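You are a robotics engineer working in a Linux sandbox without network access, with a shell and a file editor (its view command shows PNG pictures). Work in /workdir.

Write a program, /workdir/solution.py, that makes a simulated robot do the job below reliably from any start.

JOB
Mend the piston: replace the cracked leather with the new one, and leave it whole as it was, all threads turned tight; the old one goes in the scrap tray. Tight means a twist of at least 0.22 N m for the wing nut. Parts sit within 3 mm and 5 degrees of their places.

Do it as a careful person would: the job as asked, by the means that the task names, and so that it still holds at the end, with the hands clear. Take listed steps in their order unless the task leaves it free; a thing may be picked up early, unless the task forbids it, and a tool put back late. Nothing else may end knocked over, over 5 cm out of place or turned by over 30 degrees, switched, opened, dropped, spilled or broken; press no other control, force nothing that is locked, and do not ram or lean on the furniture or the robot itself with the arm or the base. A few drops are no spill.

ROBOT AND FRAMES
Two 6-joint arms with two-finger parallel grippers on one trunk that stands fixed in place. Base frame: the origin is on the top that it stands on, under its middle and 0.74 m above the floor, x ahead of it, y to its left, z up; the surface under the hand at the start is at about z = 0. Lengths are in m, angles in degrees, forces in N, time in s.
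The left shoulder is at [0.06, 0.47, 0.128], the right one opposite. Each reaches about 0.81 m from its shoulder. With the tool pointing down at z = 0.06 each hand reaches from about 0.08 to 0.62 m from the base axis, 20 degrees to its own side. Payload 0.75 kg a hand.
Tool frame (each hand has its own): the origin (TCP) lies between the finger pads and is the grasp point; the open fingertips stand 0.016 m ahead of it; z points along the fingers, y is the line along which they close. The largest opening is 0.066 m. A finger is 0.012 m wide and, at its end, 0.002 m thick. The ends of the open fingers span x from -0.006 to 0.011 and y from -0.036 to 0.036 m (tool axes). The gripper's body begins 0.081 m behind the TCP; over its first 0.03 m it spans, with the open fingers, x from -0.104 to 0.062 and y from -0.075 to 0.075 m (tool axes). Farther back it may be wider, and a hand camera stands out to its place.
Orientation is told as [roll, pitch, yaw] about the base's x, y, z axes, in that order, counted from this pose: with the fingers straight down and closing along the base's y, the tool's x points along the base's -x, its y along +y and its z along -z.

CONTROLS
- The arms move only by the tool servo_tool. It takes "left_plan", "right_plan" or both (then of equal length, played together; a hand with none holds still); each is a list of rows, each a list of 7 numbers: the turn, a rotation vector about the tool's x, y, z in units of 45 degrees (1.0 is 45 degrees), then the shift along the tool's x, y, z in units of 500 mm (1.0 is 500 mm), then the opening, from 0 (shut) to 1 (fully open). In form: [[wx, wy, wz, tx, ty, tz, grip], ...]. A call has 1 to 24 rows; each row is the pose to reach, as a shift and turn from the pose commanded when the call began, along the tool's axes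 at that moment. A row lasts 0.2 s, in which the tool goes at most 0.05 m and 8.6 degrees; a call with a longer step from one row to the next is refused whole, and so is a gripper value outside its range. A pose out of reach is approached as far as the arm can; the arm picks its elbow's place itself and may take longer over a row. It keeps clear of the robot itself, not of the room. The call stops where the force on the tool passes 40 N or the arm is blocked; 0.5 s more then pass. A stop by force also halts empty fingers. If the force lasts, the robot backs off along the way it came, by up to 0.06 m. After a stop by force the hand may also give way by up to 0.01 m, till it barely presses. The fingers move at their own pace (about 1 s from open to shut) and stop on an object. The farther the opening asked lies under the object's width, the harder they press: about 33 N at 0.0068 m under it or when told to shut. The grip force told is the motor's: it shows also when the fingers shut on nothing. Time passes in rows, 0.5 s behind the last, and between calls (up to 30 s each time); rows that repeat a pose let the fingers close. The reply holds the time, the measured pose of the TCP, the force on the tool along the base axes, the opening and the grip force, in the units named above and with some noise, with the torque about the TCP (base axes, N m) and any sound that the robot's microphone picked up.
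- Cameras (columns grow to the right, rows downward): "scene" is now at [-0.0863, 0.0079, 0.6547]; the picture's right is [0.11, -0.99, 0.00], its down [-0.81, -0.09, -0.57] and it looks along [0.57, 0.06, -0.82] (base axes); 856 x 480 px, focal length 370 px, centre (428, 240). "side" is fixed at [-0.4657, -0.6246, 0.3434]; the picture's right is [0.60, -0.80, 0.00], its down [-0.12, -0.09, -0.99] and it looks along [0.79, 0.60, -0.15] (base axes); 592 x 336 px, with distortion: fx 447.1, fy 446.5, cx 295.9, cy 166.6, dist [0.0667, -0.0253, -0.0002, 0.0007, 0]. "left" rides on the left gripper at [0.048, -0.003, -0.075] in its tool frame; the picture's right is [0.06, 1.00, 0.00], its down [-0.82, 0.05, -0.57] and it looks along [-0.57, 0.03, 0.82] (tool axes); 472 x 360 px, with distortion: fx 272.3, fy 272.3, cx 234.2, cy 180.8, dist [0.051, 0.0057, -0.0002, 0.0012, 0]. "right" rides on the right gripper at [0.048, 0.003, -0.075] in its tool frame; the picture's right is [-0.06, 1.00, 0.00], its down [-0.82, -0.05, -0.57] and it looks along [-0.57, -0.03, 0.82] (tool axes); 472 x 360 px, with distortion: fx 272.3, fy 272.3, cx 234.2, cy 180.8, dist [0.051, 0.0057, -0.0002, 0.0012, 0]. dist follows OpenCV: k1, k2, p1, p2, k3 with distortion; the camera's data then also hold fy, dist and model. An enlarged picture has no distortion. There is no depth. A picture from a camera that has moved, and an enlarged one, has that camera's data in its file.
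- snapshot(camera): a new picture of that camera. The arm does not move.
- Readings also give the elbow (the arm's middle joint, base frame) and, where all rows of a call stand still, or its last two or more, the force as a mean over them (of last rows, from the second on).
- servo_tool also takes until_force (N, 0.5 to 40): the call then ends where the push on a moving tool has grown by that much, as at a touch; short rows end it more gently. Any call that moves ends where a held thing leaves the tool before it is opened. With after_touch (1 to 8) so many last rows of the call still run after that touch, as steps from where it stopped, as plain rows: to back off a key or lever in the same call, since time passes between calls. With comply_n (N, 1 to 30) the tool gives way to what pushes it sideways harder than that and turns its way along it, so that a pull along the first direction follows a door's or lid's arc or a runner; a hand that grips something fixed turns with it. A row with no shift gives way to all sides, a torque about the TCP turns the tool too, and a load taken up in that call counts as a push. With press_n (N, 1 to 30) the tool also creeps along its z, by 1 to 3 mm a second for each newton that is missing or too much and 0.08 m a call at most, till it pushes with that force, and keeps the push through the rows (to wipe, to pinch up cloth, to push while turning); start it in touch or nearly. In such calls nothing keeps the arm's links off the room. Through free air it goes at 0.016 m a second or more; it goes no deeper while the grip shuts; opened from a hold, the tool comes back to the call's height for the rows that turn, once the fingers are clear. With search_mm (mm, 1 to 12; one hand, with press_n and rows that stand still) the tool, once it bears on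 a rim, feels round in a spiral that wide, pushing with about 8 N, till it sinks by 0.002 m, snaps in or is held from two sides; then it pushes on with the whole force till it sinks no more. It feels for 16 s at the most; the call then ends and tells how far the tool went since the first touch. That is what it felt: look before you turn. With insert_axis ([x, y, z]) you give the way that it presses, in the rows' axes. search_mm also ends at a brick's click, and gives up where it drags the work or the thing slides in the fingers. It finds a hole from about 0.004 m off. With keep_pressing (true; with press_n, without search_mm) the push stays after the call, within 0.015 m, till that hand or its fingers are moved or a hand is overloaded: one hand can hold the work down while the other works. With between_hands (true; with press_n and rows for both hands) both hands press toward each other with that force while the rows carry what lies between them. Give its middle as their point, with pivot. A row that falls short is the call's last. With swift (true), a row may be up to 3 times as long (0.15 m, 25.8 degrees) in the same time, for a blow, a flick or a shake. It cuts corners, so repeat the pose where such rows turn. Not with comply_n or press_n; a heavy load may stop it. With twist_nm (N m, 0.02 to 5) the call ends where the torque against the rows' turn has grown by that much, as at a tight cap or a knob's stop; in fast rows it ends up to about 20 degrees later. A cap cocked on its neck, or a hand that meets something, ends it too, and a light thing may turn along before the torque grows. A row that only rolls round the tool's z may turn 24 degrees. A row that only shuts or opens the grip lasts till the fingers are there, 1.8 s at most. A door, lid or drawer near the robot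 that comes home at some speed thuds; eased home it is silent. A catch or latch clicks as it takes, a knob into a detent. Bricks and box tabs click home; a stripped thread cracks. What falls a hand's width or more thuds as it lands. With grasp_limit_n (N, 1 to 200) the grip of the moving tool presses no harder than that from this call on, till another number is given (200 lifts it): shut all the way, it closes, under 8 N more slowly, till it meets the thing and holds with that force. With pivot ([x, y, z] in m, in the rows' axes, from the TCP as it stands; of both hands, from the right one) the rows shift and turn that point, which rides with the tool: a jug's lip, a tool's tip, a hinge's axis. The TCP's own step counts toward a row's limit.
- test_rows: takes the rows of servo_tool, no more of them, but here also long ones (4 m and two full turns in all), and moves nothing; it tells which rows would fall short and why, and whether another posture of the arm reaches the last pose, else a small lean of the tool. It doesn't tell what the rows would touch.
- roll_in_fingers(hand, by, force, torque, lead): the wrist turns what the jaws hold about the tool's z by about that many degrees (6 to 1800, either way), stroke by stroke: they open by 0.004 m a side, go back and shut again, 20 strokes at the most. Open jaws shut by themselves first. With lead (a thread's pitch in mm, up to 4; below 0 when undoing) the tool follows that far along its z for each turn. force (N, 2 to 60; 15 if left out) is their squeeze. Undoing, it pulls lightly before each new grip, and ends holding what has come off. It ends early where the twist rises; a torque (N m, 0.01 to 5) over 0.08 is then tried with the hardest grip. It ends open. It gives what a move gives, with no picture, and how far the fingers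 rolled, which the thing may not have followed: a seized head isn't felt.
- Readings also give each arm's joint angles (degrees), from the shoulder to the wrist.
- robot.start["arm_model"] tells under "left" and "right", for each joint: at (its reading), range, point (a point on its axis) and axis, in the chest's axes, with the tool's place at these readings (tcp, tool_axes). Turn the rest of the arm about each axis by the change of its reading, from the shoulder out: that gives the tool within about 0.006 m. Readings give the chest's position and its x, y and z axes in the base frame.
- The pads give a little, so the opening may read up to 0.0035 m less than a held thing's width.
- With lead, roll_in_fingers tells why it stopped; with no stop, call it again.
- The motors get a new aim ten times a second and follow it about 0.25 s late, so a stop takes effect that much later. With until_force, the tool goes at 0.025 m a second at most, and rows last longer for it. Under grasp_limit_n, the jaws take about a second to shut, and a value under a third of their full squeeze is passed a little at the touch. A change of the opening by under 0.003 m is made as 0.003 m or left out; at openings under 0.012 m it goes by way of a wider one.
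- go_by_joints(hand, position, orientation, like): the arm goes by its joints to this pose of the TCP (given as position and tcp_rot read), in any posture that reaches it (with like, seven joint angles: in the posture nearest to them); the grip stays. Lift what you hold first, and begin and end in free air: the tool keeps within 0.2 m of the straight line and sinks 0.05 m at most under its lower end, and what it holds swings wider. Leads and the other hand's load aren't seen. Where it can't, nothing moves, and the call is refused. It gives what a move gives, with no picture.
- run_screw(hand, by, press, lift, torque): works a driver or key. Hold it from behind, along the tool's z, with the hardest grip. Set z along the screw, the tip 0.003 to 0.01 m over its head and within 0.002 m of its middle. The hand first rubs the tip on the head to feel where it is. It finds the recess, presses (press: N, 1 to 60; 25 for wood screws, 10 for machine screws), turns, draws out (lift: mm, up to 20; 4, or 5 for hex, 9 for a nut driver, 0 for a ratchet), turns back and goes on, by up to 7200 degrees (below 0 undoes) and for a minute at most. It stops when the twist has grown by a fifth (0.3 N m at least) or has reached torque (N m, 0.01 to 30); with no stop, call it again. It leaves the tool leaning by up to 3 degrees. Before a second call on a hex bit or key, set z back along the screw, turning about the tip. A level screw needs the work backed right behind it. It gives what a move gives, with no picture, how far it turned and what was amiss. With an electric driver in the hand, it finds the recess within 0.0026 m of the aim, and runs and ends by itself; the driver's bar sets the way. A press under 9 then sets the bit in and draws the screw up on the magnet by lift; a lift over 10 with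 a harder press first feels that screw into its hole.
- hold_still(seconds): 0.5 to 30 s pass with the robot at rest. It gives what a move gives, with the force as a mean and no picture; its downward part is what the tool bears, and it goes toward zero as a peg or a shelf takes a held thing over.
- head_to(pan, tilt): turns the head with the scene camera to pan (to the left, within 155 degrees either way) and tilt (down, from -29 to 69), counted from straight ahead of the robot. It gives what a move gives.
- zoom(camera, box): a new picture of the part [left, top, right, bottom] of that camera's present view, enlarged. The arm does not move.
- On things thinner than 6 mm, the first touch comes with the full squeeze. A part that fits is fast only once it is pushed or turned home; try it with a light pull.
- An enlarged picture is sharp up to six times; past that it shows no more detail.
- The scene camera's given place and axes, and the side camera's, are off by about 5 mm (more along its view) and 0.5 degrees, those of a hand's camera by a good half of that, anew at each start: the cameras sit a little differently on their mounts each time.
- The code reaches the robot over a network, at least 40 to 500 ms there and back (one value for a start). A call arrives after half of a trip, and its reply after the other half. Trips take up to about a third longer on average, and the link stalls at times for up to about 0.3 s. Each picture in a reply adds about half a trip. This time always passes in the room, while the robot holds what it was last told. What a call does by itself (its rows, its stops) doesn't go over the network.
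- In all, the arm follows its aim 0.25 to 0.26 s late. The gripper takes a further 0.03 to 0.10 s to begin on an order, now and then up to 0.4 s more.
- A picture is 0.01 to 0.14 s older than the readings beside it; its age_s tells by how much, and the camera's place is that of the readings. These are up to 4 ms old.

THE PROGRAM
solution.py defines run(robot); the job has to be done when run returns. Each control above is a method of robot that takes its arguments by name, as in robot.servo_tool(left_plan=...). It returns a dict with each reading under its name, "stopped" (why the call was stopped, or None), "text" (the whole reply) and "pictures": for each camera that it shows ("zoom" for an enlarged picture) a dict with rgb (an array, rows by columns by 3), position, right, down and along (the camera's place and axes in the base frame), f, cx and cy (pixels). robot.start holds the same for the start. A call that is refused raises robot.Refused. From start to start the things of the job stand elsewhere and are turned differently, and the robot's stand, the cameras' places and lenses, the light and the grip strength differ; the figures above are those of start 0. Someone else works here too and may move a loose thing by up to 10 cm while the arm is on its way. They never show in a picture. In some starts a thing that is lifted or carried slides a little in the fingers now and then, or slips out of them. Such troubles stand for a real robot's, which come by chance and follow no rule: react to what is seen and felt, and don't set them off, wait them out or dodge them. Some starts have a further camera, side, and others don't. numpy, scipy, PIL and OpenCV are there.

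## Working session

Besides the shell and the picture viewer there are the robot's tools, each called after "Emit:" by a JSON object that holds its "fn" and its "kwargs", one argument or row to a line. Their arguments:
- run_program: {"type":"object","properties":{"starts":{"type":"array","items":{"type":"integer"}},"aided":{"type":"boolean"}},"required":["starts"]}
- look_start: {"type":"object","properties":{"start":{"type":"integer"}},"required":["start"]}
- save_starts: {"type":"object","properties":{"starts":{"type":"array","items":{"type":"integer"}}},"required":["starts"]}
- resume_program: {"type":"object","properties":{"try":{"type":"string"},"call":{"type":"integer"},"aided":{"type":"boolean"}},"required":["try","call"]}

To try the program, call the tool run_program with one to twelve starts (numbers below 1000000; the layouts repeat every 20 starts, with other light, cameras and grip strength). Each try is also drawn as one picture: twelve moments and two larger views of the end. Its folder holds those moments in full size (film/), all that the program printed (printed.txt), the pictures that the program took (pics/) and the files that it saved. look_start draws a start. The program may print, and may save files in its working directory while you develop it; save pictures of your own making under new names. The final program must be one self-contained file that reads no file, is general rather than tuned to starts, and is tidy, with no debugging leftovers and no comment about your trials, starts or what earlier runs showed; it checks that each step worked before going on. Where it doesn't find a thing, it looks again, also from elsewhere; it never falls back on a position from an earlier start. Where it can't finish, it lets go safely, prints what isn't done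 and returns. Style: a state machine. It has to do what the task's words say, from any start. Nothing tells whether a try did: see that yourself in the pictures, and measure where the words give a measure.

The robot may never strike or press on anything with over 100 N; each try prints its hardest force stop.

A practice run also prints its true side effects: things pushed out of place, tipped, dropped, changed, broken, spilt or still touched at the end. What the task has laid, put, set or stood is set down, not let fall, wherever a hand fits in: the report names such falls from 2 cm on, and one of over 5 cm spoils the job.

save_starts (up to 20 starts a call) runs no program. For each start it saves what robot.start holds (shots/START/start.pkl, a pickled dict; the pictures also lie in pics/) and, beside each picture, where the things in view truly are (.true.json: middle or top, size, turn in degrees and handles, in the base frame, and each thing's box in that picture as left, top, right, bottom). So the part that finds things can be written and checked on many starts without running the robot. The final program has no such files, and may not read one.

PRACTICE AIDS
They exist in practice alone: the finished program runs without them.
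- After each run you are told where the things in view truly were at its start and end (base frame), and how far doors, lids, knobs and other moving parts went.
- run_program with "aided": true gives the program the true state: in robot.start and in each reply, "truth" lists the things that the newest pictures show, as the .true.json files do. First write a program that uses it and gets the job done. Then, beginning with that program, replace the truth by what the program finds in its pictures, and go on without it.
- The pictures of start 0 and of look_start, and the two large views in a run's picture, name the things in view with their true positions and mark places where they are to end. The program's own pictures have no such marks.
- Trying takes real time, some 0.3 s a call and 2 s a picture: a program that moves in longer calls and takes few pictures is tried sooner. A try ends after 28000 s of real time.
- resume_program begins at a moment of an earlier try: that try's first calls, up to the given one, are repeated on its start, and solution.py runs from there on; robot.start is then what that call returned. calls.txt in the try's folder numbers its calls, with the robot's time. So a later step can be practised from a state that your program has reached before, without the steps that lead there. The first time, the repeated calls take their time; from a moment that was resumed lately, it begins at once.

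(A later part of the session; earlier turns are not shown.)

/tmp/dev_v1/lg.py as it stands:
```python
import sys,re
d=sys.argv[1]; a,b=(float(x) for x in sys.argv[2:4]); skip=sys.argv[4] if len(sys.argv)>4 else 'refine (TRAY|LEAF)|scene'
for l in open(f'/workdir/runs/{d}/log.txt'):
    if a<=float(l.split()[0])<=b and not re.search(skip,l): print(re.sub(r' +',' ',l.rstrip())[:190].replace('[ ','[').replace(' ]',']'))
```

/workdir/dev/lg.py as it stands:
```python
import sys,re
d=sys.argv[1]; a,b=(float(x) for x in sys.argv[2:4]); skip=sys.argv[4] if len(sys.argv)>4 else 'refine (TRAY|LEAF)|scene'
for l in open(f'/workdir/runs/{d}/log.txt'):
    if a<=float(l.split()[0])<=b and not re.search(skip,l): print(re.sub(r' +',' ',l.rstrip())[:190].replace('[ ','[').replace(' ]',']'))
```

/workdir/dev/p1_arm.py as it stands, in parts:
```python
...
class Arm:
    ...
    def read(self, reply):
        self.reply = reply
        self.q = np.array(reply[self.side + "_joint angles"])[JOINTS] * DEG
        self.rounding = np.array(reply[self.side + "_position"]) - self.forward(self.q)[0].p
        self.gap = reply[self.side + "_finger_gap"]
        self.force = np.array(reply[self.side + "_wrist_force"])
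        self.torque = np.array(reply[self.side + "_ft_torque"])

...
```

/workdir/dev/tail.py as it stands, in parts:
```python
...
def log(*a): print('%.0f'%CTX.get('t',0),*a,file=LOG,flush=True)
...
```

Emit:
{"fn": "run_program", "kwargs": {
  "starts": [5,6,10,12,13,14,15,16,17,18,19],
  "aided": true
}}

```text
start 5: the program ran to its end; ended at 659 s after 388 calls; force stops 0; side effects: none; picture: runs/016_start5/film.png
truly, at the start (base frame, m): new leather middle [0.407, 0.064, 0.009], turned 50.0 degrees; brass spreader middle [0.32, 0.0, 0.079], turned -90.0 degrees; iron valve weight middle [0.32, 0.0, 0.099], turned -90.0 degrees; wing nut middle [0.32, 0.0, 0.12], turned -90.0 degrees; cracked leather middle [0.32, 0.0, 0.071], turned -90.0 degrees; scrap tray top [0.417, -0.264, 0.004], turned -79.0 degrees; scrap tray middle [0.417, -0.264, 0.013], turned -79.0 degrees; piston leaflet middle [0.628, 0.121, 0.133], turned -100.0 degrees
truly, at the end (base frame, m): new leather middle [0.32, 0.0, 0.071], turned 47.0 degrees; brass spreader middle [0.32, -0.001, 0.079], turned -87.0 degrees; iron valve weight middle [0.321, 0.0, 0.099], turned -92.0 degrees; wing nut middle [0.32, 0.0, 0.12], turned -8.0 degrees; cracked leather middle [0.418, -0.262, 0.013], turned 134.0 degrees; scrap tray top [0.417, -0.264, 0.004], turned -79.0 degrees; scrap tray middle [0.417, -0.264, 0.013], turned -79.0 degrees
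The piston is mended.

start 6: the program ran to its end; ended at 706 s after 379 calls; force stops 0; side effects: none; picture: runs/016_start6/film.png
truly, at the start (base frame, m): new leather middle [0.116, 0.306, 0.009], turned 133.0 degrees; brass spreader middle [0.17, 0.15, 0.079], turned -90.0 degrees; iron valve weight middle [0.17, 0.15, 0.099], turned -90.0 degrees; wing nut middle [0.17, 0.15, 0.12], turned -90.0 degrees; cracked leather middle [0.17, 0.15, 0.071], turned -90.0 degrees; scrap tray top [0.164, -0.12, 0.004], turned -116.0 degrees; piston leaflet middle [0.444, 0.212, 0.133], turned -87.0 degrees
truly, at the end (base frame, m): new leather middle [0.171, 0.15, 0.071], turned -158.0 degrees; brass spreader middle [0.171, 0.15, 0.079], turned -99.0 degrees; iron valve weight middle [0.17, 0.151, 0.099], turned -84.0 degrees; wing nut middle [0.17, 0.15, 0.12], turned -19.0 degrees; cracked leather middle [0.165, -0.118, 0.013], turned -84.0 degrees; scrap tray top [0.164, -0.12, 0.004], turned -116.0 degrees; piston leaflet middle [0.444, 0.212, 0.133], turned -87.0 degrees; scrap tray middle [0.164, -0.12, 0.013], turned -116.0 degrees
The piston is mended.

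start 10: the program ran to its end; ended at 700 s after 374 calls; force stops 1, the hardest at 40 N; side effects: none; picture: runs/016_start10/film.png
truly, at the start (base frame, m): new leather middle [0.244, 0.221, 0.009], turned 107.0 degrees; brass spreader middle [0.27, 0.1, 0.079], turned -90.0 degrees; iron valve weight middle [0.27, 0.1, 0.099], turned -90.0 degrees; wing nut middle [0.27, 0.1, 0.12], turned -90.0 degrees; cracked leather middle [0.27, 0.1, 0.071], turned -90.0 degrees; scrap tray top [0.237, -0.2, 0.004], turned -118.0 degrees; piston leaflet middle [0.551, 0.136, 0.133], turned -80.0 degrees; scrap tray middle [0.237, -0.2, 0.013], turned -118.0 degrees
truly, at the end (base frame, m): new leather middle [0.27, 0.099, 0.071], turned 47.0 degrees; brass spreader middle [0.271, 0.099, 0.079], turned -90.0 degrees; iron valve weight middle [0.271, 0.099, 0.099], turned -90.0 degrees; wing nut middle [0.27, 0.1, 0.12], turned 6.0 degrees; cracked leather middle [0.24, -0.2, 0.013], turned 109.0 degrees; scrap tray top [0.237, -0.2, 0.004], turned -118.0 degrees; scrap tray middle [0.237, -0.2, 0.013], turned -118.0 degrees; piston leaflet middle [0.551, 0.136, 0.133], turned -80.0 degrees
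The piston is mended.

start 12: the program ran to its end; ended at 643 s after 368 calls; force stops 0; side effects: none; picture: runs/016_start12/film.png
truly, at the start (base frame, m): new leather middle [0.263, 0.043, 0.009], turned -68.0 degrees; brass spreader middle [0.22, 0.15, 0.079], turned -90.0 degrees; iron valve weight middle [0.22, 0.15, 0.099], turned -90.0 degrees; wing nut middle [0.22, 0.15, 0.12], turned -90.0 degrees; cracked leather middle [0.22, 0.15, 0.071], turned -90.0 degrees; scrap tray top [0.247, -0.115, 0.004], turned -64.0 degrees; piston leaflet middle [0.482, 0.225, 0.133], turned -85.0 degrees
truly, at the end (base frame, m): new leather middle [0.22, 0.149, 0.071], turned -15.0 degrees; brass spreader middle [0.22, 0.149, 0.079], turned 176.0 degrees; iron valve weight middle [0.22, 0.149, 0.099], turned -95.0 degrees; wing nut middle [0.22, 0.15, 0.12], turned 7.0 degrees; cracked leather middle [0.246, -0.113, 0.013], turned 145.0 degrees; scrap tray top [0.247, -0.115, 0.004], turned -64.0 degrees; piston leaflet middle [0.482, 0.225, 0.133], turned -85.0 degrees; scrap tray middle [0.247, -0.115, 0.013], turned -64.0 degrees
The piston is mended.

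start 13: the program ran to its end; ended at 689 s after 405 calls; force stops 0; side effects: none; picture: runs/016_start13/film.png
truly, at the start (base frame, m): new leather middle [0.382, -0.063, 0.009], turned -87.0 degrees; brass spreader middle [0.32, 0.05, 0.079], turned -90.0 degrees; iron valve weight middle [0.32, 0.05, 0.099], turned -90.0 degrees; wing nut middle [0.32, 0.05, 0.12], turned -90.0 degrees; cracked leather middle [0.32, 0.05, 0.071], turned -90.0 degrees; scrap tray top [0.28, -0.266, 0.004], turned -72.0 degrees; scrap tray middle [0.28, -0.266, 0.013], turned -72.0 degrees; piston leaflet middle [0.66, 0.161, 0.133], turned -80.0 degrees
truly, at the end (base frame, m): new leather middle [0.32, 0.051, 0.071], turned -25.0 degrees; brass spreader middle [0.32, 0.05, 0.079], turned -96.0 degrees; iron valve weight middle [0.319, 0.051, 0.099], turned -93.0 degrees; wing nut middle [0.32, 0.05, 0.12], turned -11.0 degrees; cracked leather middle [0.279, -0.266, 0.013], turned 136.0 degrees; scrap tray top [0.28, -0.266, 0.004], turned -72.0 degrees; scrap tray middle [0.28, -0.266, 0.013], turned -72.0 degrees
The piston is mended.

start 14: the program ran to its end; ended at 734 s after 393 calls; force stops 0; side effects: none; picture: runs/016_start14/film.png
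truly, at the start (base frame, m): new leather middle [0.13, 0.01, 0.009], turned -70.0 degrees; brass spreader middle [0.27, 0.0, 0.079], turned -90.0 degrees; iron valve weight middle [0.27, 0.0, 0.099], turned -90.0 degrees; wing nut middle [0.27, 0.0, 0.12], turned -90.0 degrees; cracked leather middle [0.27, 0.0, 0.071], turned -90.0 degrees; scrap tray top [0.224, -0.244, 0.004], turned -77.0 degrees; scrap tray middle [0.224, -0.244, 0.013], turned -77.0 degrees; piston leaflet middle [0.599, -0.092, 0.133], turned -72.0 degrees
truly, at the end (base frame, m): new leather middle [0.27, 0.001, 0.071], turned -60.0 degrees; brass spreader middle [0.27, 0.001, 0.079], turned -98.0 degrees; iron valve weight middle [0.27, 0.001, 0.099], turned -78.0 degrees; wing nut middle [0.27, 0.0, 0.12], turned 2.0 degrees; cracked leather middle [0.224, -0.243, 0.013], turned 112.0 degrees; scrap tray top [0.224, -0.244, 0.004], turned -77.0 degrees; scrap tray middle [0.224, -0.244, 0.013], turned -77.0 degrees
Trouble: the weight has left the left hand
The piston is mended.

start 15: the program ran to its end; ended at 699 s after 364 calls; force stops 0; side effects: none; picture: runs/016_start15/film.png
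truly, at the start (base frame, m): new leather middle [0.233, 0.259, 0.009], turned 6.0 degrees; brass spreader middle [0.32, 0.15, 0.079], turned -90.0 degrees; iron valve weight middle [0.32, 0.15, 0.099], turned -90.0 degrees; wing nut middle [0.32, 0.15, 0.12], turned -90.0 degrees; cracked leather middle [0.32, 0.15, 0.071], turned -90.0 degrees; scrap tray top [0.247, -0.07, 0.004], turned -102.0 degrees; piston leaflet middle [0.56, 0.268, 0.133], turned -95.0 degrees
truly, at the end (base frame, m): new leather middle [0.321, 0.15, 0.071], turned -49.0 degrees; brass spreader middle [0.32, 0.151, 0.079], turned -85.0 degrees; iron valve weight middle [0.32, 0.151, 0.099], turned -82.0 degrees; wing nut middle [0.32, 0.15, 0.12], turned 16.0 degrees; cracked leather middle [0.249, -0.069, 0.013], turned -131.0 degrees; scrap tray top [0.247, -0.07, 0.004], turned -102.0 degrees; piston leaflet middle [0.56, 0.268, 0.133], turned -95.0 degrees
Trouble: the new leather is not where it was
The piston is mended.

start 16: the program ran to its end; ended at 704 s after 401 calls; force stops 0; side effects: none; picture: runs/016_start16/film.png
truly, at the start (base frame, m): new leather middle [0.149, 0.227, 0.009], turned -78.0 degrees; brass spreader middle [0.22, 0.05, 0.079], turned -90.0 degrees; iron valve weight middle [0.22, 0.05, 0.099], turned -90.0 degrees; wing nut middle [0.22, 0.05, 0.12], turned -90.0 degrees; cracked leather middle [0.22, 0.05, 0.071], turned -90.0 degrees; scrap tray top [0.18, -0.267, 0.004], turned -109.0 degrees; piston leaflet middle [0.546, 0.128, 0.133], turned -74.0 degrees; scrap tray middle [0.18, -0.267, 0.013], turned -109.0 degrees
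truly, at the end (base frame, m): new leather middle [0.22, 0.049, 0.071], turned -15.0 degrees; brass spreader middle [0.22, 0.049, 0.079], turned -94.0 degrees; iron valve weight middle [0.22, 0.05, 0.099], turned -83.0 degrees; wing nut middle [0.22, 0.05, 0.12], turned -161.0 degrees; cracked leather middle [0.182, -0.267, 0.013], turned 134.0 degrees; scrap tray top [0.18, -0.267, 0.004], turned -109.0 degrees; scrap tray middle [0.18, -0.267, 0.013], turned -109.0 degrees; piston leaflet middle [0.546, 0.128, 0.133], turned -74.0 degrees
Trouble: the cracked leather is not where it was
The piston is mended.

start 17: the program ran to its end; ended at 677 s after 392 calls; force stops 0; side effects: none; picture: runs/016_start17/film.png
truly, at the start (base frame, m): new leather middle [0.123, 0.088, 0.009], turned -57.0 degrees; brass spreader middle [0.27, 0.0, 0.079], turned -90.0 degrees; iron valve weight middle [0.27, 0.0, 0.099], turned -90.0 degrees; wing nut middle [0.27, 0.0, 0.12], turned -90.0 degrees; cracked leather middle [0.27, 0.0, 0.071], turned -90.0 degrees; scrap tray top [0.231, -0.215, 0.004], turned -76.0 degrees; scrap tray middle [0.231, -0.215, 0.013], turned -76.0 degrees; piston leaflet middle [0.59, -0.02, 0.133], turned -106.0 degrees
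truly, at the end (base frame, m): new leather middle [0.271, 0.001, 0.071], turned 24.0 degrees; brass spreader middle [0.27, 0.001, 0.079], turned -77.0 degrees; iron valve weight middle [0.27, 0.001, 0.099], turned -95.0 degrees; wing nut middle [0.27, 0.0, 0.12], turned 3.0 degrees; cracked leather middle [0.23, -0.215, 0.013], turned 137.0 degrees; scrap tray top [0.231, -0.215, 0.004], turned -76.0 degrees; scrap tray middle [0.231, -0.215, 0.013], turned -76.0 degrees
The piston is mended.

start 18: the program ran to its end; ended at 662 s after 404 calls; force stops 0; side effects: none; picture: runs/016_start18/film.png
truly, at the start (base frame, m): new leather middle [0.14, 0.016, 0.009], turned 51.0 degrees; brass spreader middle [0.27, 0.0, 0.079], turned -90.0 degrees; iron valve weight middle [0.27, 0.0, 0.099], turned -90.0 degrees; wing nut middle [0.27, 0.0, 0.12], turned -90.0 degrees; cracked leather middle [0.27, 0.0, 0.071], turned -90.0 degrees; scrap tray top [0.22, -0.199, 0.004], turned -123.0 degrees; scrap tray middle [0.22, -0.199, 0.013], turned -123.0 degrees; piston leaflet middle [0.603, 0.043, 0.133], turned -106.0 degrees
truly, at the end (base frame, m): new leather middle [0.271, -0.001, 0.071], turned 120.0 degrees; brass spreader middle [0.27, -0.001, 0.079], turned -76.0 degrees; iron valve weight middle [0.27, 0.0, 0.099], turned -97.0 degrees; wing nut middle [0.27, 0.0, 0.12], turned -13.0 degrees; cracked leather middle [0.222, -0.193, 0.013], turned -93.0 degrees; scrap tray top [0.22, -0.199, 0.004], turned -123.0 degrees; scrap tray middle [0.22, -0.199, 0.013], turned -123.0 degrees
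The piston is mended.

start 19: the program ran to its end; ended at 650 s after 373 calls; force stops 0; side effects: none; picture: runs/016_start19/film.png
truly, at the start (base frame, m): new leather middle [0.378, 0.227, 0.009], turned 171.0 degrees; brass spreader middle [0.32, 0.05, 0.079], turned -90.0 degrees; iron valve weight middle [0.32, 0.05, 0.099], turned -90.0 degrees; wing nut middle [0.32, 0.05, 0.12], turned -90.0 degrees; cracked leather middle [0.32, 0.05, 0.071], turned -90.0 degrees; scrap tray top [0.327, -0.23, 0.004], turned -68.0 degrees; scrap tray middle [0.327, -0.23, 0.013], turned -68.0 degrees; piston leaflet middle [0.63, -0.063, 0.133], turned -102.0 degrees
truly, at the end (base frame, m): new leather middle [0.32, 0.051, 0.071], turned -153.0 degrees; brass spreader middle [0.319, 0.051, 0.079], turned -91.0 degrees; iron valve weight middle [0.319, 0.051, 0.099], turned -91.0 degrees; wing nut middle [0.32, 0.05, 0.12], turned 5.0 degrees; cracked leather middle [0.327, -0.231, 0.013], turned 135.0 degrees; scrap tray top [0.327, -0.23, 0.004], turned -68.0 degrees; scrap tray middle [0.327, -0.23, 0.013], turned -68.0 degrees
The piston is mended.
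```

```bash
cd /workdir/dev; cat > summ.py <<'E'
import sys,re,glob,collections
for d in sorted(sum([glob.glob(f'/workdir/runs/{a}*') for a in sys.argv[1:]],[]),key=lambda d:(d.split('_start')[0],int(d.split('_start')[1]))):
    L=open(d+'/log.txt').read().split('\n'); M=collections.defaultdict(list); best={}
    for l in L:
        m=re.search(r'#(\d+) (piston wide|piston|held \w+|stand \w+ \w+|refine \w+|tips).* ([\d.]+)$',l)
        if m: k=(m[2],m[1]); best[k]=max(best.get(k,0),float(m[3]))
    for (k,i),v in best.items():
        k=k.replace('refine ','').replace('stand ','').replace('piston','P').replace('held ','h'); k=re.sub(r'(\w)[A-Z]+ (h|s)\w+',r'\2\1',k)
        M[k[:2] if k[0]=='h' and len(k)==2 else ('in'+k[1] if k[0]=='h' else k[:4])].append((v,i))
    low=' '.join(f'{k}:{min(v)[0]}#{min(v)[1]}' for k,v in sorted(M.items()) if min(v)[0]<.62 and not(k[0]=='s' and min(v)[0]<.42))
    T=[re.search(r"\(.(.*?).\) call",l)[1][:28] for l in L if 'TROUBLE' in l]
    tz=[float(l.split()[-2]) for l in L if 'Tz' in l]
    print(d.split('/')[-1].replace('_start','/'),low,'| uns',sum('unsettled' in l for l in L),'F',sum('!F' in l for l in L),'stop',[l.split()[0] for l in L if 'passed its' in l or 'blocked' in l],'Tz',tz[-2:],T or '')
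E
python3 summ.py 016; python3 lg.py 016_start10 0 1000 | grep -B6 -A2 "passed its"
```

```text
016/5  | uns 1 F 0 stop [] Tz [0.64, 0.55] 
016/6  | uns 0 F 0 stop [] Tz [0.72, 0.64] 
016/10  | uns 0 F 0 stop ['535'] Tz [0.68, 0.59] 
016/12 LEAF:0.52#33 | uns 0 F 0 stop [] Tz [0.72, 0.63] 
016/13 P:0.53#54 P wi:0.56#25 inC:0.61#21 | uns 2 F 0 stop [] Tz [0.69, 0.62] 
016/14 LEAF:0.55#54 P:0.6#54 | uns 0 F 0 stop [] Tz [0.65, 0.57] ['the weight has left the left']
016/15 P:0.61#63 hC:0.16#31 | uns 0 F 0 stop [] Tz [0.7, 0.62] ['the new leather is not where']
016/16 P:0.49#57 hC:0.19#27 inC:0.6#21 | uns 1 F 0 stop [] Tz [0.67, 0.58] ['the cracked leather is not w']
016/17 P:0.54#51 inC:0.61#41 | uns 1 F 0 stop [] Tz [0.65, 0.55] 
016/18 P:0.55#56 | uns 0 F 0 stop [] Tz [0.57, 0.56] 
016/19 P:0.56#26 | uns 1 F 0 stop [] Tz [0.75, 0.71] 
514 true wing nut [137. 169. 58.] -90.0 0
514 #59 held NUT [-0.1 0. 19.3] d [-1. 0. -0.6] [-0.4 -1. -0.4] 0.86
514 FIT call 272 ['wing nut', None] 3 cpu 33
521 true wing nut [300. 116. 156.] 29.0 1
521 #60 held NUT [-0.2 0. 19.4] d [-0.1 -0. 0.1] [0. 0.1 -0.] 0.79
521 #61 piston [-0.6 0.3 0.] [0. -0. 0.3] 441 0.68
535 !! left call 284 ['stopped in row 5 (left hand): the force on the tool passed its limit at 40 N (the readings are from after the stop); the commanded pose is now the measured one'] gap 0
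536 press left [282.4 98.3 116.9] left 3.9 F [-0.4 1.6 -1.2]
536 SCREW_DOWN call 285 [None, None] 4 cpu 34
```

```bash
cd /workdir/dev; wc -l p*.py tail.py build.py ed.py; cat build.py ed.py; ls /workdir/runs | tail -30
```

```text
  318 p1_arm.py
  219 p2_shapes.py
   87 p3_things.py
  165 p4_see.py
  167 p5_bench.py
  573 p6_job.py
   14 plot.py
   92 tail.py
    7 build.py
    3 ed.py
 1645 total
import re,sys,glob
parts=sorted(glob.glob('/workdir/dev/p[1-9]_*.py'))
head=open('/workdir/dev/head.txt').read()
s=head+'\n\n'.join(re.sub(r'^from p\d_\w+ import \*\n+','',open(p).read()).rstrip()+'\n' for p in parts)
if len(sys.argv)>1: s+='\n\n'+open('/workdir/dev/tail.py').read()
if len(sys.argv)>2: s=s.replace('REPLAY=None',f'REPLAY=({sys.argv[2]!r},{sys.argv[3]})')
open('/workdir/solution.py','w').write(s); print(len(s.splitlines()),'lines')
def sub(f,a,b):
    f='/workdir/dev/'+{1:'p1_arm.py',2:'p2_shapes.py',3:'p3_things.py',4:'p4_see.py',5:'p5_bench.py',6:'p6_job.py'}.get(f,f)
    s=open(f).read(); assert s.count(a)==1,(f,s.count(a),a); open(f,'w').write(s.replace(a,b))
007_start0
008_start0
009_start0
010_start0
011_start0
012_start0
013_start0
014_start1
014_start2
014_start3
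014_start4
015_start10
015_start11
015_start12
015_start5
015_start6
015_start7
015_start8
015_start9
016_start10
016_start12
016_start13
016_start14
016_start15
016_start16
016_start17
016_start18
016_start19
016_start5
016_start6
```

```bash
cd /workdir/dev; cat p1_arm.py
```

```text
import cv2
import numpy as np
from scipy.spatial.transform import Rotation

MM = 0.001
DEG = np.pi / 180
UP = np.array([0.0, 0.0, 1.0])
DOWN = np.diag([-1.0, 1.0, -1.0])       # tool axes with the fingers straight down
JOINTS = [0, 1, 3, 4, 5, 6]             # the listed joints that move
OPEN = 0.066                            # widest opening
TIP = 0.016                             # the fingertips' lead on the TCP


class Trouble(Exception):
    """A step did not work; the state machine decides what follows."""


# ---------------------------------------------------------------- geometry

def turn(vector):
    return Rotation.from_rotvec(vector).as_matrix()


def turn_of(matrix):
    return Rotation.from_matrix(matrix).as_rotvec()


def norm(vector):
    return float(np.linalg.norm(vector))


def wrap(angle, period=2 * np.pi):
    return (angle + period / 2) % period - period / 2


class Pose:
    """A rigid placement: position p and axes R (as columns)."""

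    def __init__(self, p=(0, 0, 0), R=None):
        self.p = np.array(p, float)
        self.R = np.eye(3) if R is None else np.array(R, float)

    def __mul__(self, other):
        return Pose(self.p + self.R @ other.p, self.R @ other.R)

    def inverse(self):
        return Pose(-self.R.T @ self.p, self.R.T)

    def out(self, points):
        return np.asarray(points) @ self.R.T + self.p

    def into(self, points):
        return (np.asarray(points) - self.p) @ self.R

    def moved(self, shift=(0, 0, 0), rotation=(0, 0, 0)):
        return Pose(self.p + shift, turn(rotation) @ self.R)

    def at_height(self, z):
        return Pose([self.p[0], self.p[1], z], self.R)

    def towards(self, other, share):
        return self.moved(share * (other.p - self.p), share * turn_of(other.R @ self.R.T))

    def error_to(self, other):
        return np.r_[other.p - self.p, turn_of(other.R @ self.R.T)]

    @property
    def yaw(self):
        return float(np.arctan2(-self.R[0, 1], self.R[1, 1]))

    @property
    def lean(self):
        return float(np.arccos(min(1.0, abs(self.R[2, 2]))))


def upright(p, yaw=0.0):
    return Pose(p, turn(yaw * UP))


def pointing_down(p, yaw=0.0, lean=0.0):
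    """A hand's pose; `lean` tips the fingers away from the hand's camera."""
    return Pose(p, turn(yaw * UP) @ turn([0, -lean, 0]) @ DOWN)


def camera_pose(picture):
    axes = np.transpose([picture["right"], picture["down"], picture["along"]])
    return Pose(picture["position"], Rotation.from_matrix(axes).as_matrix())


# ---------------------------------------------------------------- arms

def eased(path):
    """The steps of a joint path, made ever shorter towards its end so that the arm does not overshoot."""
    steps, left = [], 0.0
    for end, start in zip(path[::-1], path[-2::-1]):
        length, share = max(np.abs((end - start)[:3]).max(), 1e-6), 0.0
        while share < 0.95:
            steps.append(end + share * (start - end))
            share += (0.4 * DEG + 0.45 * (left + share * length)) / length
        left += length
    return steps[::-1]


class Arm:
    """One arm, moved in bench coordinates.

    Two things stand between a command and the true fingertips. Friction leaves each
    joint short of its aim, so every path leads the joints by as much; `bias` and `drag`
    follow the middle and the width of that band. The readings are off by `offset` (per joint),
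    `shift` and `jaw` (on the wrist), which are learnt from the hand camera's view of the piston.
    """

    def __init__(self, robot, side):
        self.robot, self.side = robot, side
        model, chest = robot.start["arm_model"][side], np.array(robot.start["chest position"])
        self.zero = np.array(model["at"])[JOINTS] * DEG
        self.limits = np.array(model["range"])[JOINTS] * DEG
        self.points = np.array(model["point"])[JOINTS] + chest
        axes = np.array(model["axis"])[JOINTS]
        self.axes = axes / np.linalg.norm(axes, axis=1)[:, None]
        self.home = Pose(model["tcp"] + chest, Rotation.from_matrix(np.transpose(model["tool_axes"])).as_matrix())
        self.shoulder, self.wrist = self.points[1], self.home.into(self.points[4])
        bent = np.r_[self.zero[:2], 29 * DEG, self.zero[3:]]
        self.stretch = norm(self.forward(bent)[0].out(self.wrist) - self.shoulder)
        self.offset, self.shift, self.jaw = np.zeros(6), np.zeros(3), Pose()
        self.sense = -np.sign(self.axes[0, 2])      # the arms are mirror images
        self.drag = np.ones(6)
        self.mount = self.read_mount = self.home.inverse() * camera_pose(robot.start["pictures"][side])
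        self.calibrated = False
        self.grip, self.span, self.load, self.held = 1.0, OPEN, None, None
        self.read(robot.start)
        self.start_afresh()

    def start_afresh(self):
        self.aim, self.bias, self.gain = self.q.copy(), np.zeros(6), 0.9

    def read(self, reply):
        self.reply = reply
        self.q = np.array(reply[self.side + "_joint angles"])[JOINTS] * DEG
        self.rounding = np.array(reply[self.side + "_position"]) - self.forward(self.q)[0].p
        self.gap = reply[self.side + "_finger_gap"]
        self.force = np.array(reply[self.side + "_wrist_force"])
        self.torque = np.array(reply[self.side + "_ft_torque"])

    # kinematics

    def forward(self, q):
        """The tool's pose and Jacobian at these joint angles."""
        link, axes, points = Pose(), [], []
        for axis, point, R in zip(self.axes, self.points, turn(self.axes * (q - self.zero)[:, None])):
            axes.append(link.R @ axis)
            points.append(link.out(point))
            link = link * Pose(point - R @ point, R)
        tool = link * self.home
        return tool, np.vstack([np.cross(axes, tool.p - np.array(points)).T, np.transpose(axes)])

    def true_at(self, q):
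        tool, jacobian = self.forward(q + self.offset)
        return tool.moved(self.shift + self.rounding) * self.jaw, jacobian

    @property
    def pose(self):
        return self.true_at(self.q)[0]

    def solve(self, goal, q):
        """Joint angles near q that put the tool at the goal, or None."""
        q = q.copy()
        for _ in range(60):
            tool, jacobian = self.true_at(q)
            error = tool.error_to(goal)
            if np.abs(error).max() < 1e-5:
                return q if np.all((q > self.limits[:, 0] + DEG) & (q < self.limits[:, 1] - DEG)) else None
            step = np.linalg.solve(jacobian.T @ jacobian + 1e-6 * np.eye(6), jacobian.T @ error)
            q += step * min(1.0, 0.4 / np.abs(step).max())
            q[2] = max(q[2], 16 * DEG, 16 * DEG - self.offset[2])
        return None

    def spare(self, pose):
        """How much farther the arm could stretch from this pose."""
        return self.stretch - norm(pose.out(self.wrist) - self.shoulder - self.shift)

    def within_reach(self, pose):
        """The pose, drawn level towards the shoulder as far as the arm needs."""
        way = pose.out(self.wrist) - self.shoulder - self.shift
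        excess = norm(way[:2]) - np.sqrt(self.stretch ** 2 - way[2] ** 2)
        return pose.moved(-max(excess, 0.0) * np.r_[way[:2], 0] / norm(way[:2]))

    def bearing(self, point):
        return float(np.arctan2(*(point - self.shoulder)[1::-1]))

    def roll_at(self, pose):
        """The last joint's angle in this pose, near enough."""
        return wrap(pose.yaw - self.bearing(pose.out(self.wrist)))

    def can_take(self, pose):
        """Whether the arm can take this pose, with some room to its joints' limits."""
        if self.spare(pose) < 0:
            return False
        seed = np.r_[-self.sense * self.bearing(pose.out(self.wrist)), 0.2, 1.6, 0, 1.4, self.sense * self.roll_at(pose)]
        q = self.solve(pose, seed)
        return q is not None and np.all((q > self.limits[:, 0] + 6 * DEG) & (q < self.limits[:, 1] - 6 * DEG)) and abs(q[3]) < 65 * DEG

    def correct(self, error):
        """Takes in a seen error of the tool's pose (shift, turn) with the least change to the model."""
        goal = self.pose.moved(error[:3], error[3:])
        spread = np.diag(np.r_[np.full(6, 1.5 * DEG), np.full(3, 10 * MM)] ** 2)
        for _ in range(3):
            tool, jacobian = self.true_at(self.q)
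            effect = np.hstack([jacobian, np.eye(6)[:, :3]])
            change = spread @ effect.T @ np.linalg.solve(effect @ spread @ effect.T, tool.error_to(goal))
            self.offset += change[:6]
            self.shift += change[6:]

    # motion

    def command_for(self, q, heading=0.0):
        """The aim that brings the joints to q as they turn this way; with no heading, leaves them slack there."""
        reach = norm((self.forward(q)[0].p - self.shoulder)[:2])
        slack = np.array([0.07, 0.55 + 1.3 * reach, 0.35, 0.1, 0.12, 0.08])
        droop = np.array([0, -4.2 * max(reach - 0.36, 0), 0, 0, 0, 0])
        return q + self.bias + (droop + heading * slack * self.drag) * DEG

    def servo(self, rows, aim, **options):
        plan = [[float(value) for value in row] for row in rows]
        self.read(self.robot.servo_tool(**{self.side + "_plan": plan}, **options))
        self.aim = aim
        if self.reply["stopped"]:
            self.start_afresh()
        return self.reply["stopped"]

    def send(self, aims):
        """Commands the joint angles one after the other, a row each."""
        poses = [self.forward(self.aim)[0]]
        for aim in aims:
            last, goal = poses[-1], self.forward(aim)[0]
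            error = last.error_to(goal)
            count = int(max(norm(error[:3]) / 0.048, norm(error[3:]) / (8.3 * DEG))) + 1
            poses += [last.towards(goal, (i + 1) / count) for i in range(count)]
        for first in range(0, len(poses) - 1, 24):
            steps = [poses[first].inverse() * pose for pose in poses[first + 1:first + 25]]
            if self.servo([[*turn_of(s.R) / (45 * DEG), *s.p / 0.5, self.grip] for s in steps], aims[-1]):
                break
        return self.reply["stopped"]

    def slacken(self):
        self.send([self.command_for(self.q)])

    def follow(self, path, free):
        """Leads the joints along the path and leaves them slack. What a `free` path misses is due to friction."""
        before, at, heading, aims = self.q.copy(), self.q.copy(), np.zeros(6), []
        for q in path:
            moving = np.abs(q - at) > 0.03 * DEG
            heading = np.where(moving, np.sign(q - at), heading)
            at = np.where(moving, q, at)
            aims.append(self.command_for(q, heading))
        stopped = self.send(aims + [aims[-1], self.command_for(path[-1])])
        if self.load and not self.grips():
            raise Trouble(f"the {self.load.name} has left the {self.side} hand")
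        if stopped and free:
            raise Trouble(f"the {self.side} arm was stopped: {stopped}")
        if free:
            miss = np.clip(path[-1] - self.q, -DEG, DEG)
            miss *= (heading != 0) & ((self.q != before) | (heading * miss > 0))
            self.bias += self.gain * miss
            self.drag = np.clip(self.drag + 0.1 * heading * miss / DEG / [0.2, 1.2, 0.35, 0.3, 0.3, 0.3], 0.4, 1.5)
            self.gain = max(0.45, 0.8 * self.gain)

    def move(self, *goals, step=0.03, free=True):
        """Goes in straight lines through the goals."""
        pose, q, path = self.pose, self.q, []
        for goal in goals:
            error = pose.error_to(goal)
            count = int(max(norm(error[:3]) / step, norm(error[3:]) / (7.5 * DEG))) + 1
            for i in range(count):
                q = self.solve(pose.towards(goal, (i + 1) / count), q)
                if q is None:
                    raise Trouble(f"the {self.side} hand cannot reach {np.round(goal.p, 3)}")
                path.append(q)
            pose = goal
        self.follow(eased([self.q] + path), free)

    def settle(self, goal, across=0.6 * MM, along=1.0 * MM, tries=5):
        """Repeats a short move until the tool is at the goal, and tells whether it is."""
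        while True:
            error = self.pose.error_to(goal)
            there = norm(error[:2]) < across and abs(error[2]) < along and norm(error[3:]) < 0.8 * DEG
            if there or tries == 0:
                return there
            self.move(goal)
            tries -= 1

    def press(self, goal, step=0.004):
        """Goes to a goal that may lie beyond a contact, then eases off. Gives the height left over."""
        self.move(goal, step=step, free=False)
        left = self.pose.p[2] - goal.p[2]
        self.slacken()
        return left

    def roll(self, angle, rise=0.0, pace=22 * DEG, rest=0, **options):
        """Turns the wrist alone, anticlockwise from above, while the hand rises by `rise`."""
        tool, jacobian = self.forward(self.aim)
        aim = self.aim + np.linalg.solve(jacobian, np.r_[-rise * tool.R[:, 2], 0, 0, 0])
        aim[5] += self.sense * angle
        count = max(1, int(np.ceil(abs(angle) / pace)))
        shares = np.minimum(np.arange(1, count + rest + 1) / count, 1)
        return self.servo([[0, 0, -s * angle / (45 * DEG), 0, 0, -s * rise / 0.5, self.grip] for s in shares], aim, **options)

    def jaws(self, opening):
        self.grip = float(np.clip(opening / OPEN, 0, 1))
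        self.servo([[0, 0, 0, 0, 0, 0, self.grip]], self.aim)

    def grips(self):
        """Whether the jaws are shut on something as wide as expected."""
        return self.grip == 0 and abs(self.gap - self.span) < 3.5 * MM

    def release(self, opening=OPEN):
        self.load = None
        self.jaws(opening)
```

```bash
cd /workdir/dev; cat head.txt; cat p2_shapes.py p3_things.py
```

```text
"""Mends the pump piston.

The left hand unscrews the wing nut and parks it, the weight and the spreader on the table.
The cracked leather goes to the scrap tray, by way of the other hand where the tray is too
far. Then the new leather and the parked parts go on the rod and the nut is turned tight.
Things are found by matching the edges of their shapes in the cameras' pictures.
"""

from p1_arm import *


# ---------------------------------------------------------------- shapes

def circle(centre, radius, count):
    """Points along a level circle, each with the edge's direction."""
    angle = (np.arange(count) + 0.5) * 2 * np.pi / count
    cos, sin, zero = np.cos(angle), np.sin(angle), np.zeros(count)
    return np.hstack([centre + radius * np.c_[cos, sin, zero], np.c_[-sin, cos, zero]])


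def segment(a, b, spacing=1.5):
    """Points along a straight edge, each with the edge's direction."""
    a, b = np.array(a, float), np.array(b, float)
    count = max(1, round(norm(b - a) / spacing))
    return np.hstack([a + (np.arange(count)[:, None] + 0.5) / count * (b - a), np.tile((b - a) / norm(b - a), (count, 1))])


class Lathe:
    """An upright round solid from its profile of (radius, height) in millimetres.

    A corner with a third entry makes no clear edge in a picture.
    """

    def __init__(self, profile, spacing=1.5):
        corners = np.array([corner[:2] for corner in profile], float)
        self.spacing = spacing
        self.circles = [circle([0, 0, corner[1]], corner[0], max(16, round(2 * np.pi * corner[0] / spacing)))
                        for corner in profile if len(corner) == 2 and corner[0] > 0]
        self.walls = [(a[0], a[1], b[1]) for a, b in zip(corners, corners[1:]) if a[0] == b[0] and b[1] > a[1]]
        self.section = np.zeros((1300, 320), np.uint8)
        cv2.fillPoly(self.section, [np.round(corners * 10 + [0, 10]).astype(np.int32)], 1)
        self.section = cv2.erode(self.section, np.ones((3, 3), np.uint8)).astype(bool)

    def edges(self, eye):
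        bearing, lines = np.arctan2(eye[1], eye[0]), []
        for radius, low, high in self.walls:
            half = np.arccos(min(1.0, radius / max(norm(eye[:2]), 1e-6)))
            for angle in (bearing - half, bearing + half):
                foot = radius * np.array([np.cos(angle), np.sin(angle)])
                lines.append(segment([*foot, low], [*foot, high], self.spacing))
        return self.circles + lines

    def holds(self, p):
        rows = np.clip(p[..., 2] * 10 + 10.5, 0, self.section.shape[0] - 1).astype(int)
        columns = np.minimum(np.hypot(p[..., 0], p[..., 1]) * 10 + 0.5, self.section.shape[1] - 1).astype(int)
        return self.section[rows, columns]


class Slab:
    """A convex solid between two matching rings of corners, in millimetres."""

    def __init__(self, face, back, drawn=None, spacing=1.5):
        face, back = np.array(face, float), np.array(back, float)
        count = len(face)
        corners = np.vstack([face, back])
        sides = [(i, (i + 1) % count, count + i) for i in range(count)] + [(0, 1, 2), (count, count + 1, count + 2)]
        normals = np.array([np.cross(corners[b] - corners[a], corners[c] - corners[a]) for a, b, c in sides])
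        anchors = corners[[side[0] for side in sides]]
        normals *= (np.sign(np.sum((anchors - corners.mean(0)) * normals, 1)) / np.linalg.norm(normals, axis=1))[:, None]
        self.normals, self.depths = normals, np.sum(anchors * normals, 1)
        if drawn is None:
            drawn = [(s + i, s + (i + 1) % count) for s in (0, count) for i in range(count)] + [(i, count + i) for i in range(count)]
        self.lines = [segment(corners[a], corners[b], spacing) for a, b in drawn]

    def edges(self, eye):
        return self.lines

    def holds(self, p):
        return np.all(p @ self.normals.T < self.depths - 0.1, axis=-1)


class Raised:
    """A solid, lifted by so many millimetres."""

    def __init__(self, solid, height):
        self.solid, self.lift = solid, height * UP

    def edges(self, eye):
        return [edge + np.r_[self.lift, 0, 0, 0] for edge in self.solid.edges(eye - self.lift)]

    def holds(self, p):
        return self.solid.holds(p - self.lift)


class Shape:
    """A thing made of solids, and of marks drawn on them. Its methods work in metres."""

    def __init__(self, solids, marks=()):
        self.solids, self.marks = solids, list(marks)

    def hides(self, points, eye):
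        way = eye - points
        way /= np.linalg.norm(way, axis=1)[:, None]
        along = np.r_[np.arange(0.4, 12, 0.5), np.arange(12, 170, 1.2)]
        probes = points[:, None] / MM + along[:, None] * way[:, None]
        before_eye = along < np.linalg.norm(eye - points, axis=1)[:, None] / MM
        hidden = np.zeros(len(points), bool)
        for solid in self.solids:
            hidden |= (solid.holds(probes) & before_eye).any(1)
        return hidden

    def outline(self, pose, eye, others=()):
        """The edges that show from the eye, in the shape's frame: rows of point and direction."""
        own_eye = pose.into(eye)
        edges = np.vstack([edge for solid in self.solids for edge in solid.edges(own_eye / MM)] + self.marks)
        edges[:, :3] *= MM
        edges = edges[~self.hides(edges[:, :3], own_eye)]
        for shape, at in others:
            edges = edges[~shape.hides(at.into(pose.out(edges[:, :3])), at.into(eye))]
        return edges


def placed(edges, pose):
    return np.hstack([pose.out(edges[:, :3]), edges[:, 3:] @ pose.R.T])


# ---------------------------------------------------------------- pictures

class View:
    """An undistorted picture with its camera's pose, and the matching of edges in it."""

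    def __init__(self, picture, pose):
        self.rgb, self.f, self.pose = picture["rgb"], picture["f"], pose
        self.centre = np.array([picture["cx"], picture["cy"]]) - 0.5
        self.size = np.array(self.rgb.shape[1::-1])
        self.tensors, self.fields = {}, {}
        self.hand, self.screens = None, []

    def pixels(self, points):
        local = self.pose.into(points)
        return local[..., :2] / local[..., 2:] * self.f + self.centre

    def on_level(self, pixels, z):
        pixels = np.asarray(pixels, float)
        rays = np.concatenate([(pixels - self.centre) / self.f, np.ones_like(pixels[..., :1])], -1) @ self.pose.R.T
        return self.pose.p + rays * ((z - self.pose.p[2]) / rays[..., 2:])

    def scale(self, point):
        """Pixels per metre at this point."""
        return self.f / self.pose.into(point)[2]

    def shows(self, pixels, margin=3):
        return np.all((pixels > margin) & (pixels < self.size - 1 - margin), axis=-1)

    def drawn(self, edges):
        """Where edges lie in the picture, and their normals there."""
        pixels = self.pixels(edges[..., :3])
        along = self.pixels(edges[..., :3] + 1e-4 * edges[..., 3:]) - pixels
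        along /= np.linalg.norm(along, axis=-1, keepdims=True) + 1e-12
        return pixels, along[..., ::-1] * [-1, 1]

    def tensor(self, blur):
        """Per pixel: the gradient's strength squared, and its direction as a doubled angle."""
        if blur not in self.tensors:
            image = cv2.GaussianBlur(np.log(self.rgb.astype(np.float32) + 20), (0, 0), blur)
            gx, gy = (cv2.Sobel(image, cv2.CV_32F, *order) * (blur / 8) for order in ((1, 0), (0, 1)))
            self.tensors[blur] = np.dstack([(gx * gx + gy * gy).sum(2), (gx * gx - gy * gy).sum(2), (2 * gx * gy).sum(2)])
        return self.tensors[blur]

    def agreement(self, edges, span, blur=2.0):
        """How well the picture bears out the edges, for each shift of up to `span` pixels."""
        pixels, normals = self.drawn(edges)
        if (blur, span) not in self.fields:
            power, cos, sin = np.moveaxis(self.tensor(blur), -1, 0)
            self.fields = {(blur, span): [np.pad(part / (power + 0.03 ** 2), 2 * span) for part in (cos, sin)]}
        cos, sin = self.fields[blur, span]
        total = np.zeros((2 * span + 1,) * 2, np.float32)
        near = self.shows(pixels, -span + 1)
        for (u, v), (a, b) in zip(np.round(pixels[near]).astype(int) + span, normals[near].astype(np.float32)):
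            window = np.s_[v:v + 2 * span + 1, u:u + 2 * span + 1]
            total += cos[window] * (a * a - b * b) + sin[window] * (2 * a * b)
        return total / max(len(edges), 1)

    def best_shift(self, edges, span, blur=2.0):
        total = self.agreement(edges, span, blur)
        v, u = np.unravel_index(total.argmax(), total.shape)
        return float(total[v, u]), np.array([u, v]) - span

    def nearest_edges(self, pixels, normals, span):
        """For each pixel, the distance along its normal to the likeliest edge, and whether there is one."""
        steps = np.arange(-span - 0.5, span + 0.51, 0.5)
        probes = (pixels[:, None] + steps[:, None] * normals[:, None]).astype(np.float32)
        power, cos, sin = np.moveaxis(cv2.remap(self.tensor(1.0), probes[..., 0], probes[..., 1], cv2.INTER_LINEAR), -1, 0)
        a, b = normals[:, :1], normals[:, 1:]
        across = 0.5 * (power + cos * (a * a - b * b) + sin * 2 * a * b)
        height = np.sqrt(np.maximum(across, 0))
        left, middle, right = height[:, :-2], height[:, 1:-1], height[:, 2:]
        peak = (middle >= left) & (middle > right) & (middle > 0.018) & (across > 0.85 * power)[:, 1:-1]
        merit = peak * np.minimum(middle, 0.12) ** 0.5 * np.exp(-(steps[1:-1] / span) ** 2)
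        rows, best = np.arange(len(pixels)), merit.argmax(1)
        bend = np.minimum(left - 2 * middle + right, -1e-9)[rows, best]
        distance = steps[best + 1] + 0.25 * np.clip((left - right)[rows, best] / bend, -1, 1)
        return distance, (merit.max(1) > 0) & self.shows(pixels)

    def fit(self, edges_at, start, spread, spans=(6, 4, 3, 2, 2), lead=0.0):
        """Fits the parameters of `edges_at` to the picture; they are expected within `spread` of zero.

        `lead` shifts the first search in the picture. Gives the parameters and, for each
        edge point in view, whether the picture bears it out.
        """
        x, spread = np.array(start, float), np.array(spread, float)
        for span in spans:
            pixels, normals = self.drawn(edges_at(x))
            distance, found = self.nearest_edges(pixels + lead, normals, span)
            target = pixels + lead + distance[:, None] * normals
            lead = 0.0
            for _ in range(4):
                pixels = self.pixels(edges_at(x)[:, :3])
                miss = np.sum((target - pixels) * normals, 1)
                slopes = np.transpose([np.sum((self.pixels(edges_at(x + 0.01 * d)[:, :3]) - pixels) * normals, 1) / 0.01
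                                       for d in np.diag(spread)])
                scale = max(span / 4, 1.5 * np.median(np.abs(miss[found])) if found.any() else 0)
                weighted = slopes.T * (found / (1 + (miss / scale) ** 2) / 2.0 ** 2)
                x += spread * np.linalg.solve(weighted @ slopes + np.eye(len(x)), weighted @ miss - x / spread)
        pixels, normals = self.drawn(edges_at(x))
        distance, found = self.nearest_edges(pixels, normals, 2)
        return x, (found & (np.abs(distance) < 1.5))[self.shows(pixels)]
from p2_shapes import *


# ---------------------------------------------------------------- the things of the job
# Shapes are in millimetres, upright, with their origin under their middle.

def wing(side):
    corners = [(11, 3), (23.8, 10.4), (26.9, 24.1), (20, 27.8), (10.4, 15.5)]
    return Slab([(-3, side * r, z) for r, z in corners], [(3, side * r, z) for r, z in corners],
                drawn=[(s + i, s + i + 1) for s in (0, 5) for i in range(4)] + [(1, 6), (2, 7), (3, 8)])


def finger(side, gap):
    def section(back):
        far, near = -2.1 - 0.36 * back, 8.05 + 0.17 * back
        inner, outer = gap / 2 + 0.1 * back, gap / 2 + 1.3 + 0.54 * back
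        return [(x, side * y, 16 - back) for x, y in ((far, inner), (near, inner), (near, outer), (far, outer))]
    return section


def fingers(gap):
    return Shape([Slab(finger(side, gap / MM)(0), finger(side, gap / MM)(45), drawn=[]) for side in (-1, 1)])


def fingertip_edges(side, gap):
    tip, back = finger(side, gap / MM)(0), finger(side, gap / MM)(14)
    edges = np.vstack([segment(tip[0], tip[1], 0.5), segment(tip[0], back[0], 0.8), segment(tip[2], back[2], 0.8)])
    return edges * [MM, MM, MM, 1, 1, 1]


def rectangle(x, y, z):
    return [(-x, -y, z), (x, -y, z), (x, y, z), (-x, y, z)]


def rounded(x, y, z, radius):
    arcs = [(corner, (180 + 90 * i + step) * DEG) for i, corner in enumerate(rectangle(x - radius, y - radius, z)) for step in (0, 30, 60, 90)]
    return [np.add(corner, [radius * np.cos(angle), radius * np.sin(angle), 0]) for corner, angle in arcs]


def loop(corners, spacing):
    return [segment(a, b, spacing) for a, b in zip(corners, corners[1:] + corners[:1])]


SOFT = "soft"
SCREWS = [circle([x, y, 31], 4.08, 20) for x, y, _ in rectangle(28, 48, 0)]
BLOCK_TOP = Slab(rectangle(39.3, 59.3, 29.1), rectangle(39.3, 59.3, 0), drawn=[(0, 1), (1, 2), (2, 3), (3, 0)], spacing=6)
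BLOCK = Shape([BLOCK_TOP], SCREWS)
ROD = Shape([Lathe([(0, 30), (11, 30, SOFT), (11, 46, SOFT), (20, 54, SOFT), (24, 54), (24, 62), (6, 62, SOFT),
                    (6, 116, SOFT), (3.8, 120), (0, 120)], 2.0)])
CUP = Shape([Lathe([(6.7, 0), (24, 0, SOFT), (27.8, 4), (28, 17.4), (27.5, 18, SOFT), (26.3, 18), (24.3, 6),
                    (22.5, 4, SOFT), (6.7, 4)])])
SPREADER = Shape([Lathe([(6.6, 0), (21.2, 0, SOFT), (22, 0.8), (22, 4.2), (21.2, 5), (13, 5), (13, 25.2), (12.2, 26), (6.6, 26)])])
WEIGHT = Shape([Lathe([(6.6, 0), (19.2, 0, SOFT), (20, 0.8), (20, 13.2), (19.2, 14), (6.6, 14)])])
HUB = Shape([Lathe([(6.25, 0), (11.7, 0, SOFT), (12.5, 0.8), (12.5, 15.2), (11.7, 16), (6.25, 16)], 1.2)])
NUT = Shape(HUB.solids + [wing(-1), wing(1)])
TRAY_RIM, TRAY_FOOT = rounded(69.7, 54.7, 24.6, 9), rounded(69.7, 54.7, 3, 9)
TRAY = Shape([Slab(TRAY_RIM, TRAY_FOOT, drawn=[])], loop(TRAY_RIM, 3) + loop(TRAY_FOOT, 3) + loop(rounded(67.2, 52.2, 24.6, 6.5), 6))
LEAFLET_SLOPE = 54 * DEG
LEAFLET = Shape([], [segment(*ends, 12) for ends in (((0, -210, 0), (0, 210, 0)), ((0, -210, 0), (190, -210, 262)),
                                                     ((0, 210, 0), (190, 210, 262)), ((190, -210, 262), (190, 210, 262)))])

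ROD_TIP = 0.120         # the rod's top
THREAD_TOP = 0.116      # the nut's underside where it leaves the thread
NUT_HEIGHTS = (0.106, 0.1093, 0.1127, 0.116)
PITCH = 1.75 * MM
TIGHT = 0.55            # N m as read at the wrist: the twist asked for, with room for friction and noise
TRAY_FLOOR = 0.004


class Part:
    """A loose part of the piston. Measures are given in millimetres.

    seat: its underside's height on the rod; width: what the fingers close on;
    grip: the fingertips' height over its underside; opening: the jaws' opening beside the rod.
    """

    def __init__(self, name, shape, seat, radius, height, width, grip, opening):
        self.name, self.shape = name, shape
        self.seat, self.radius, self.height, self.width, self.grip, self.opening = (
            np.array([seat, radius, height, width, grip, opening]) * MM)
        self.pose = None        # where it stands, while it is neither on the rod nor in a hand
        self.handled = False

    def grasp(self, at, yaw, lean=0.0):
        """The hand's pose for taking the part where it stands."""
        pinch = at.p + (self.grip + 6 * MM + 8 * MM * np.sin(abs(lean))) * UP
        return pointing_down(pinch, yaw, lean) * Pose([0, 0, 6 * MM - TIP])
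```

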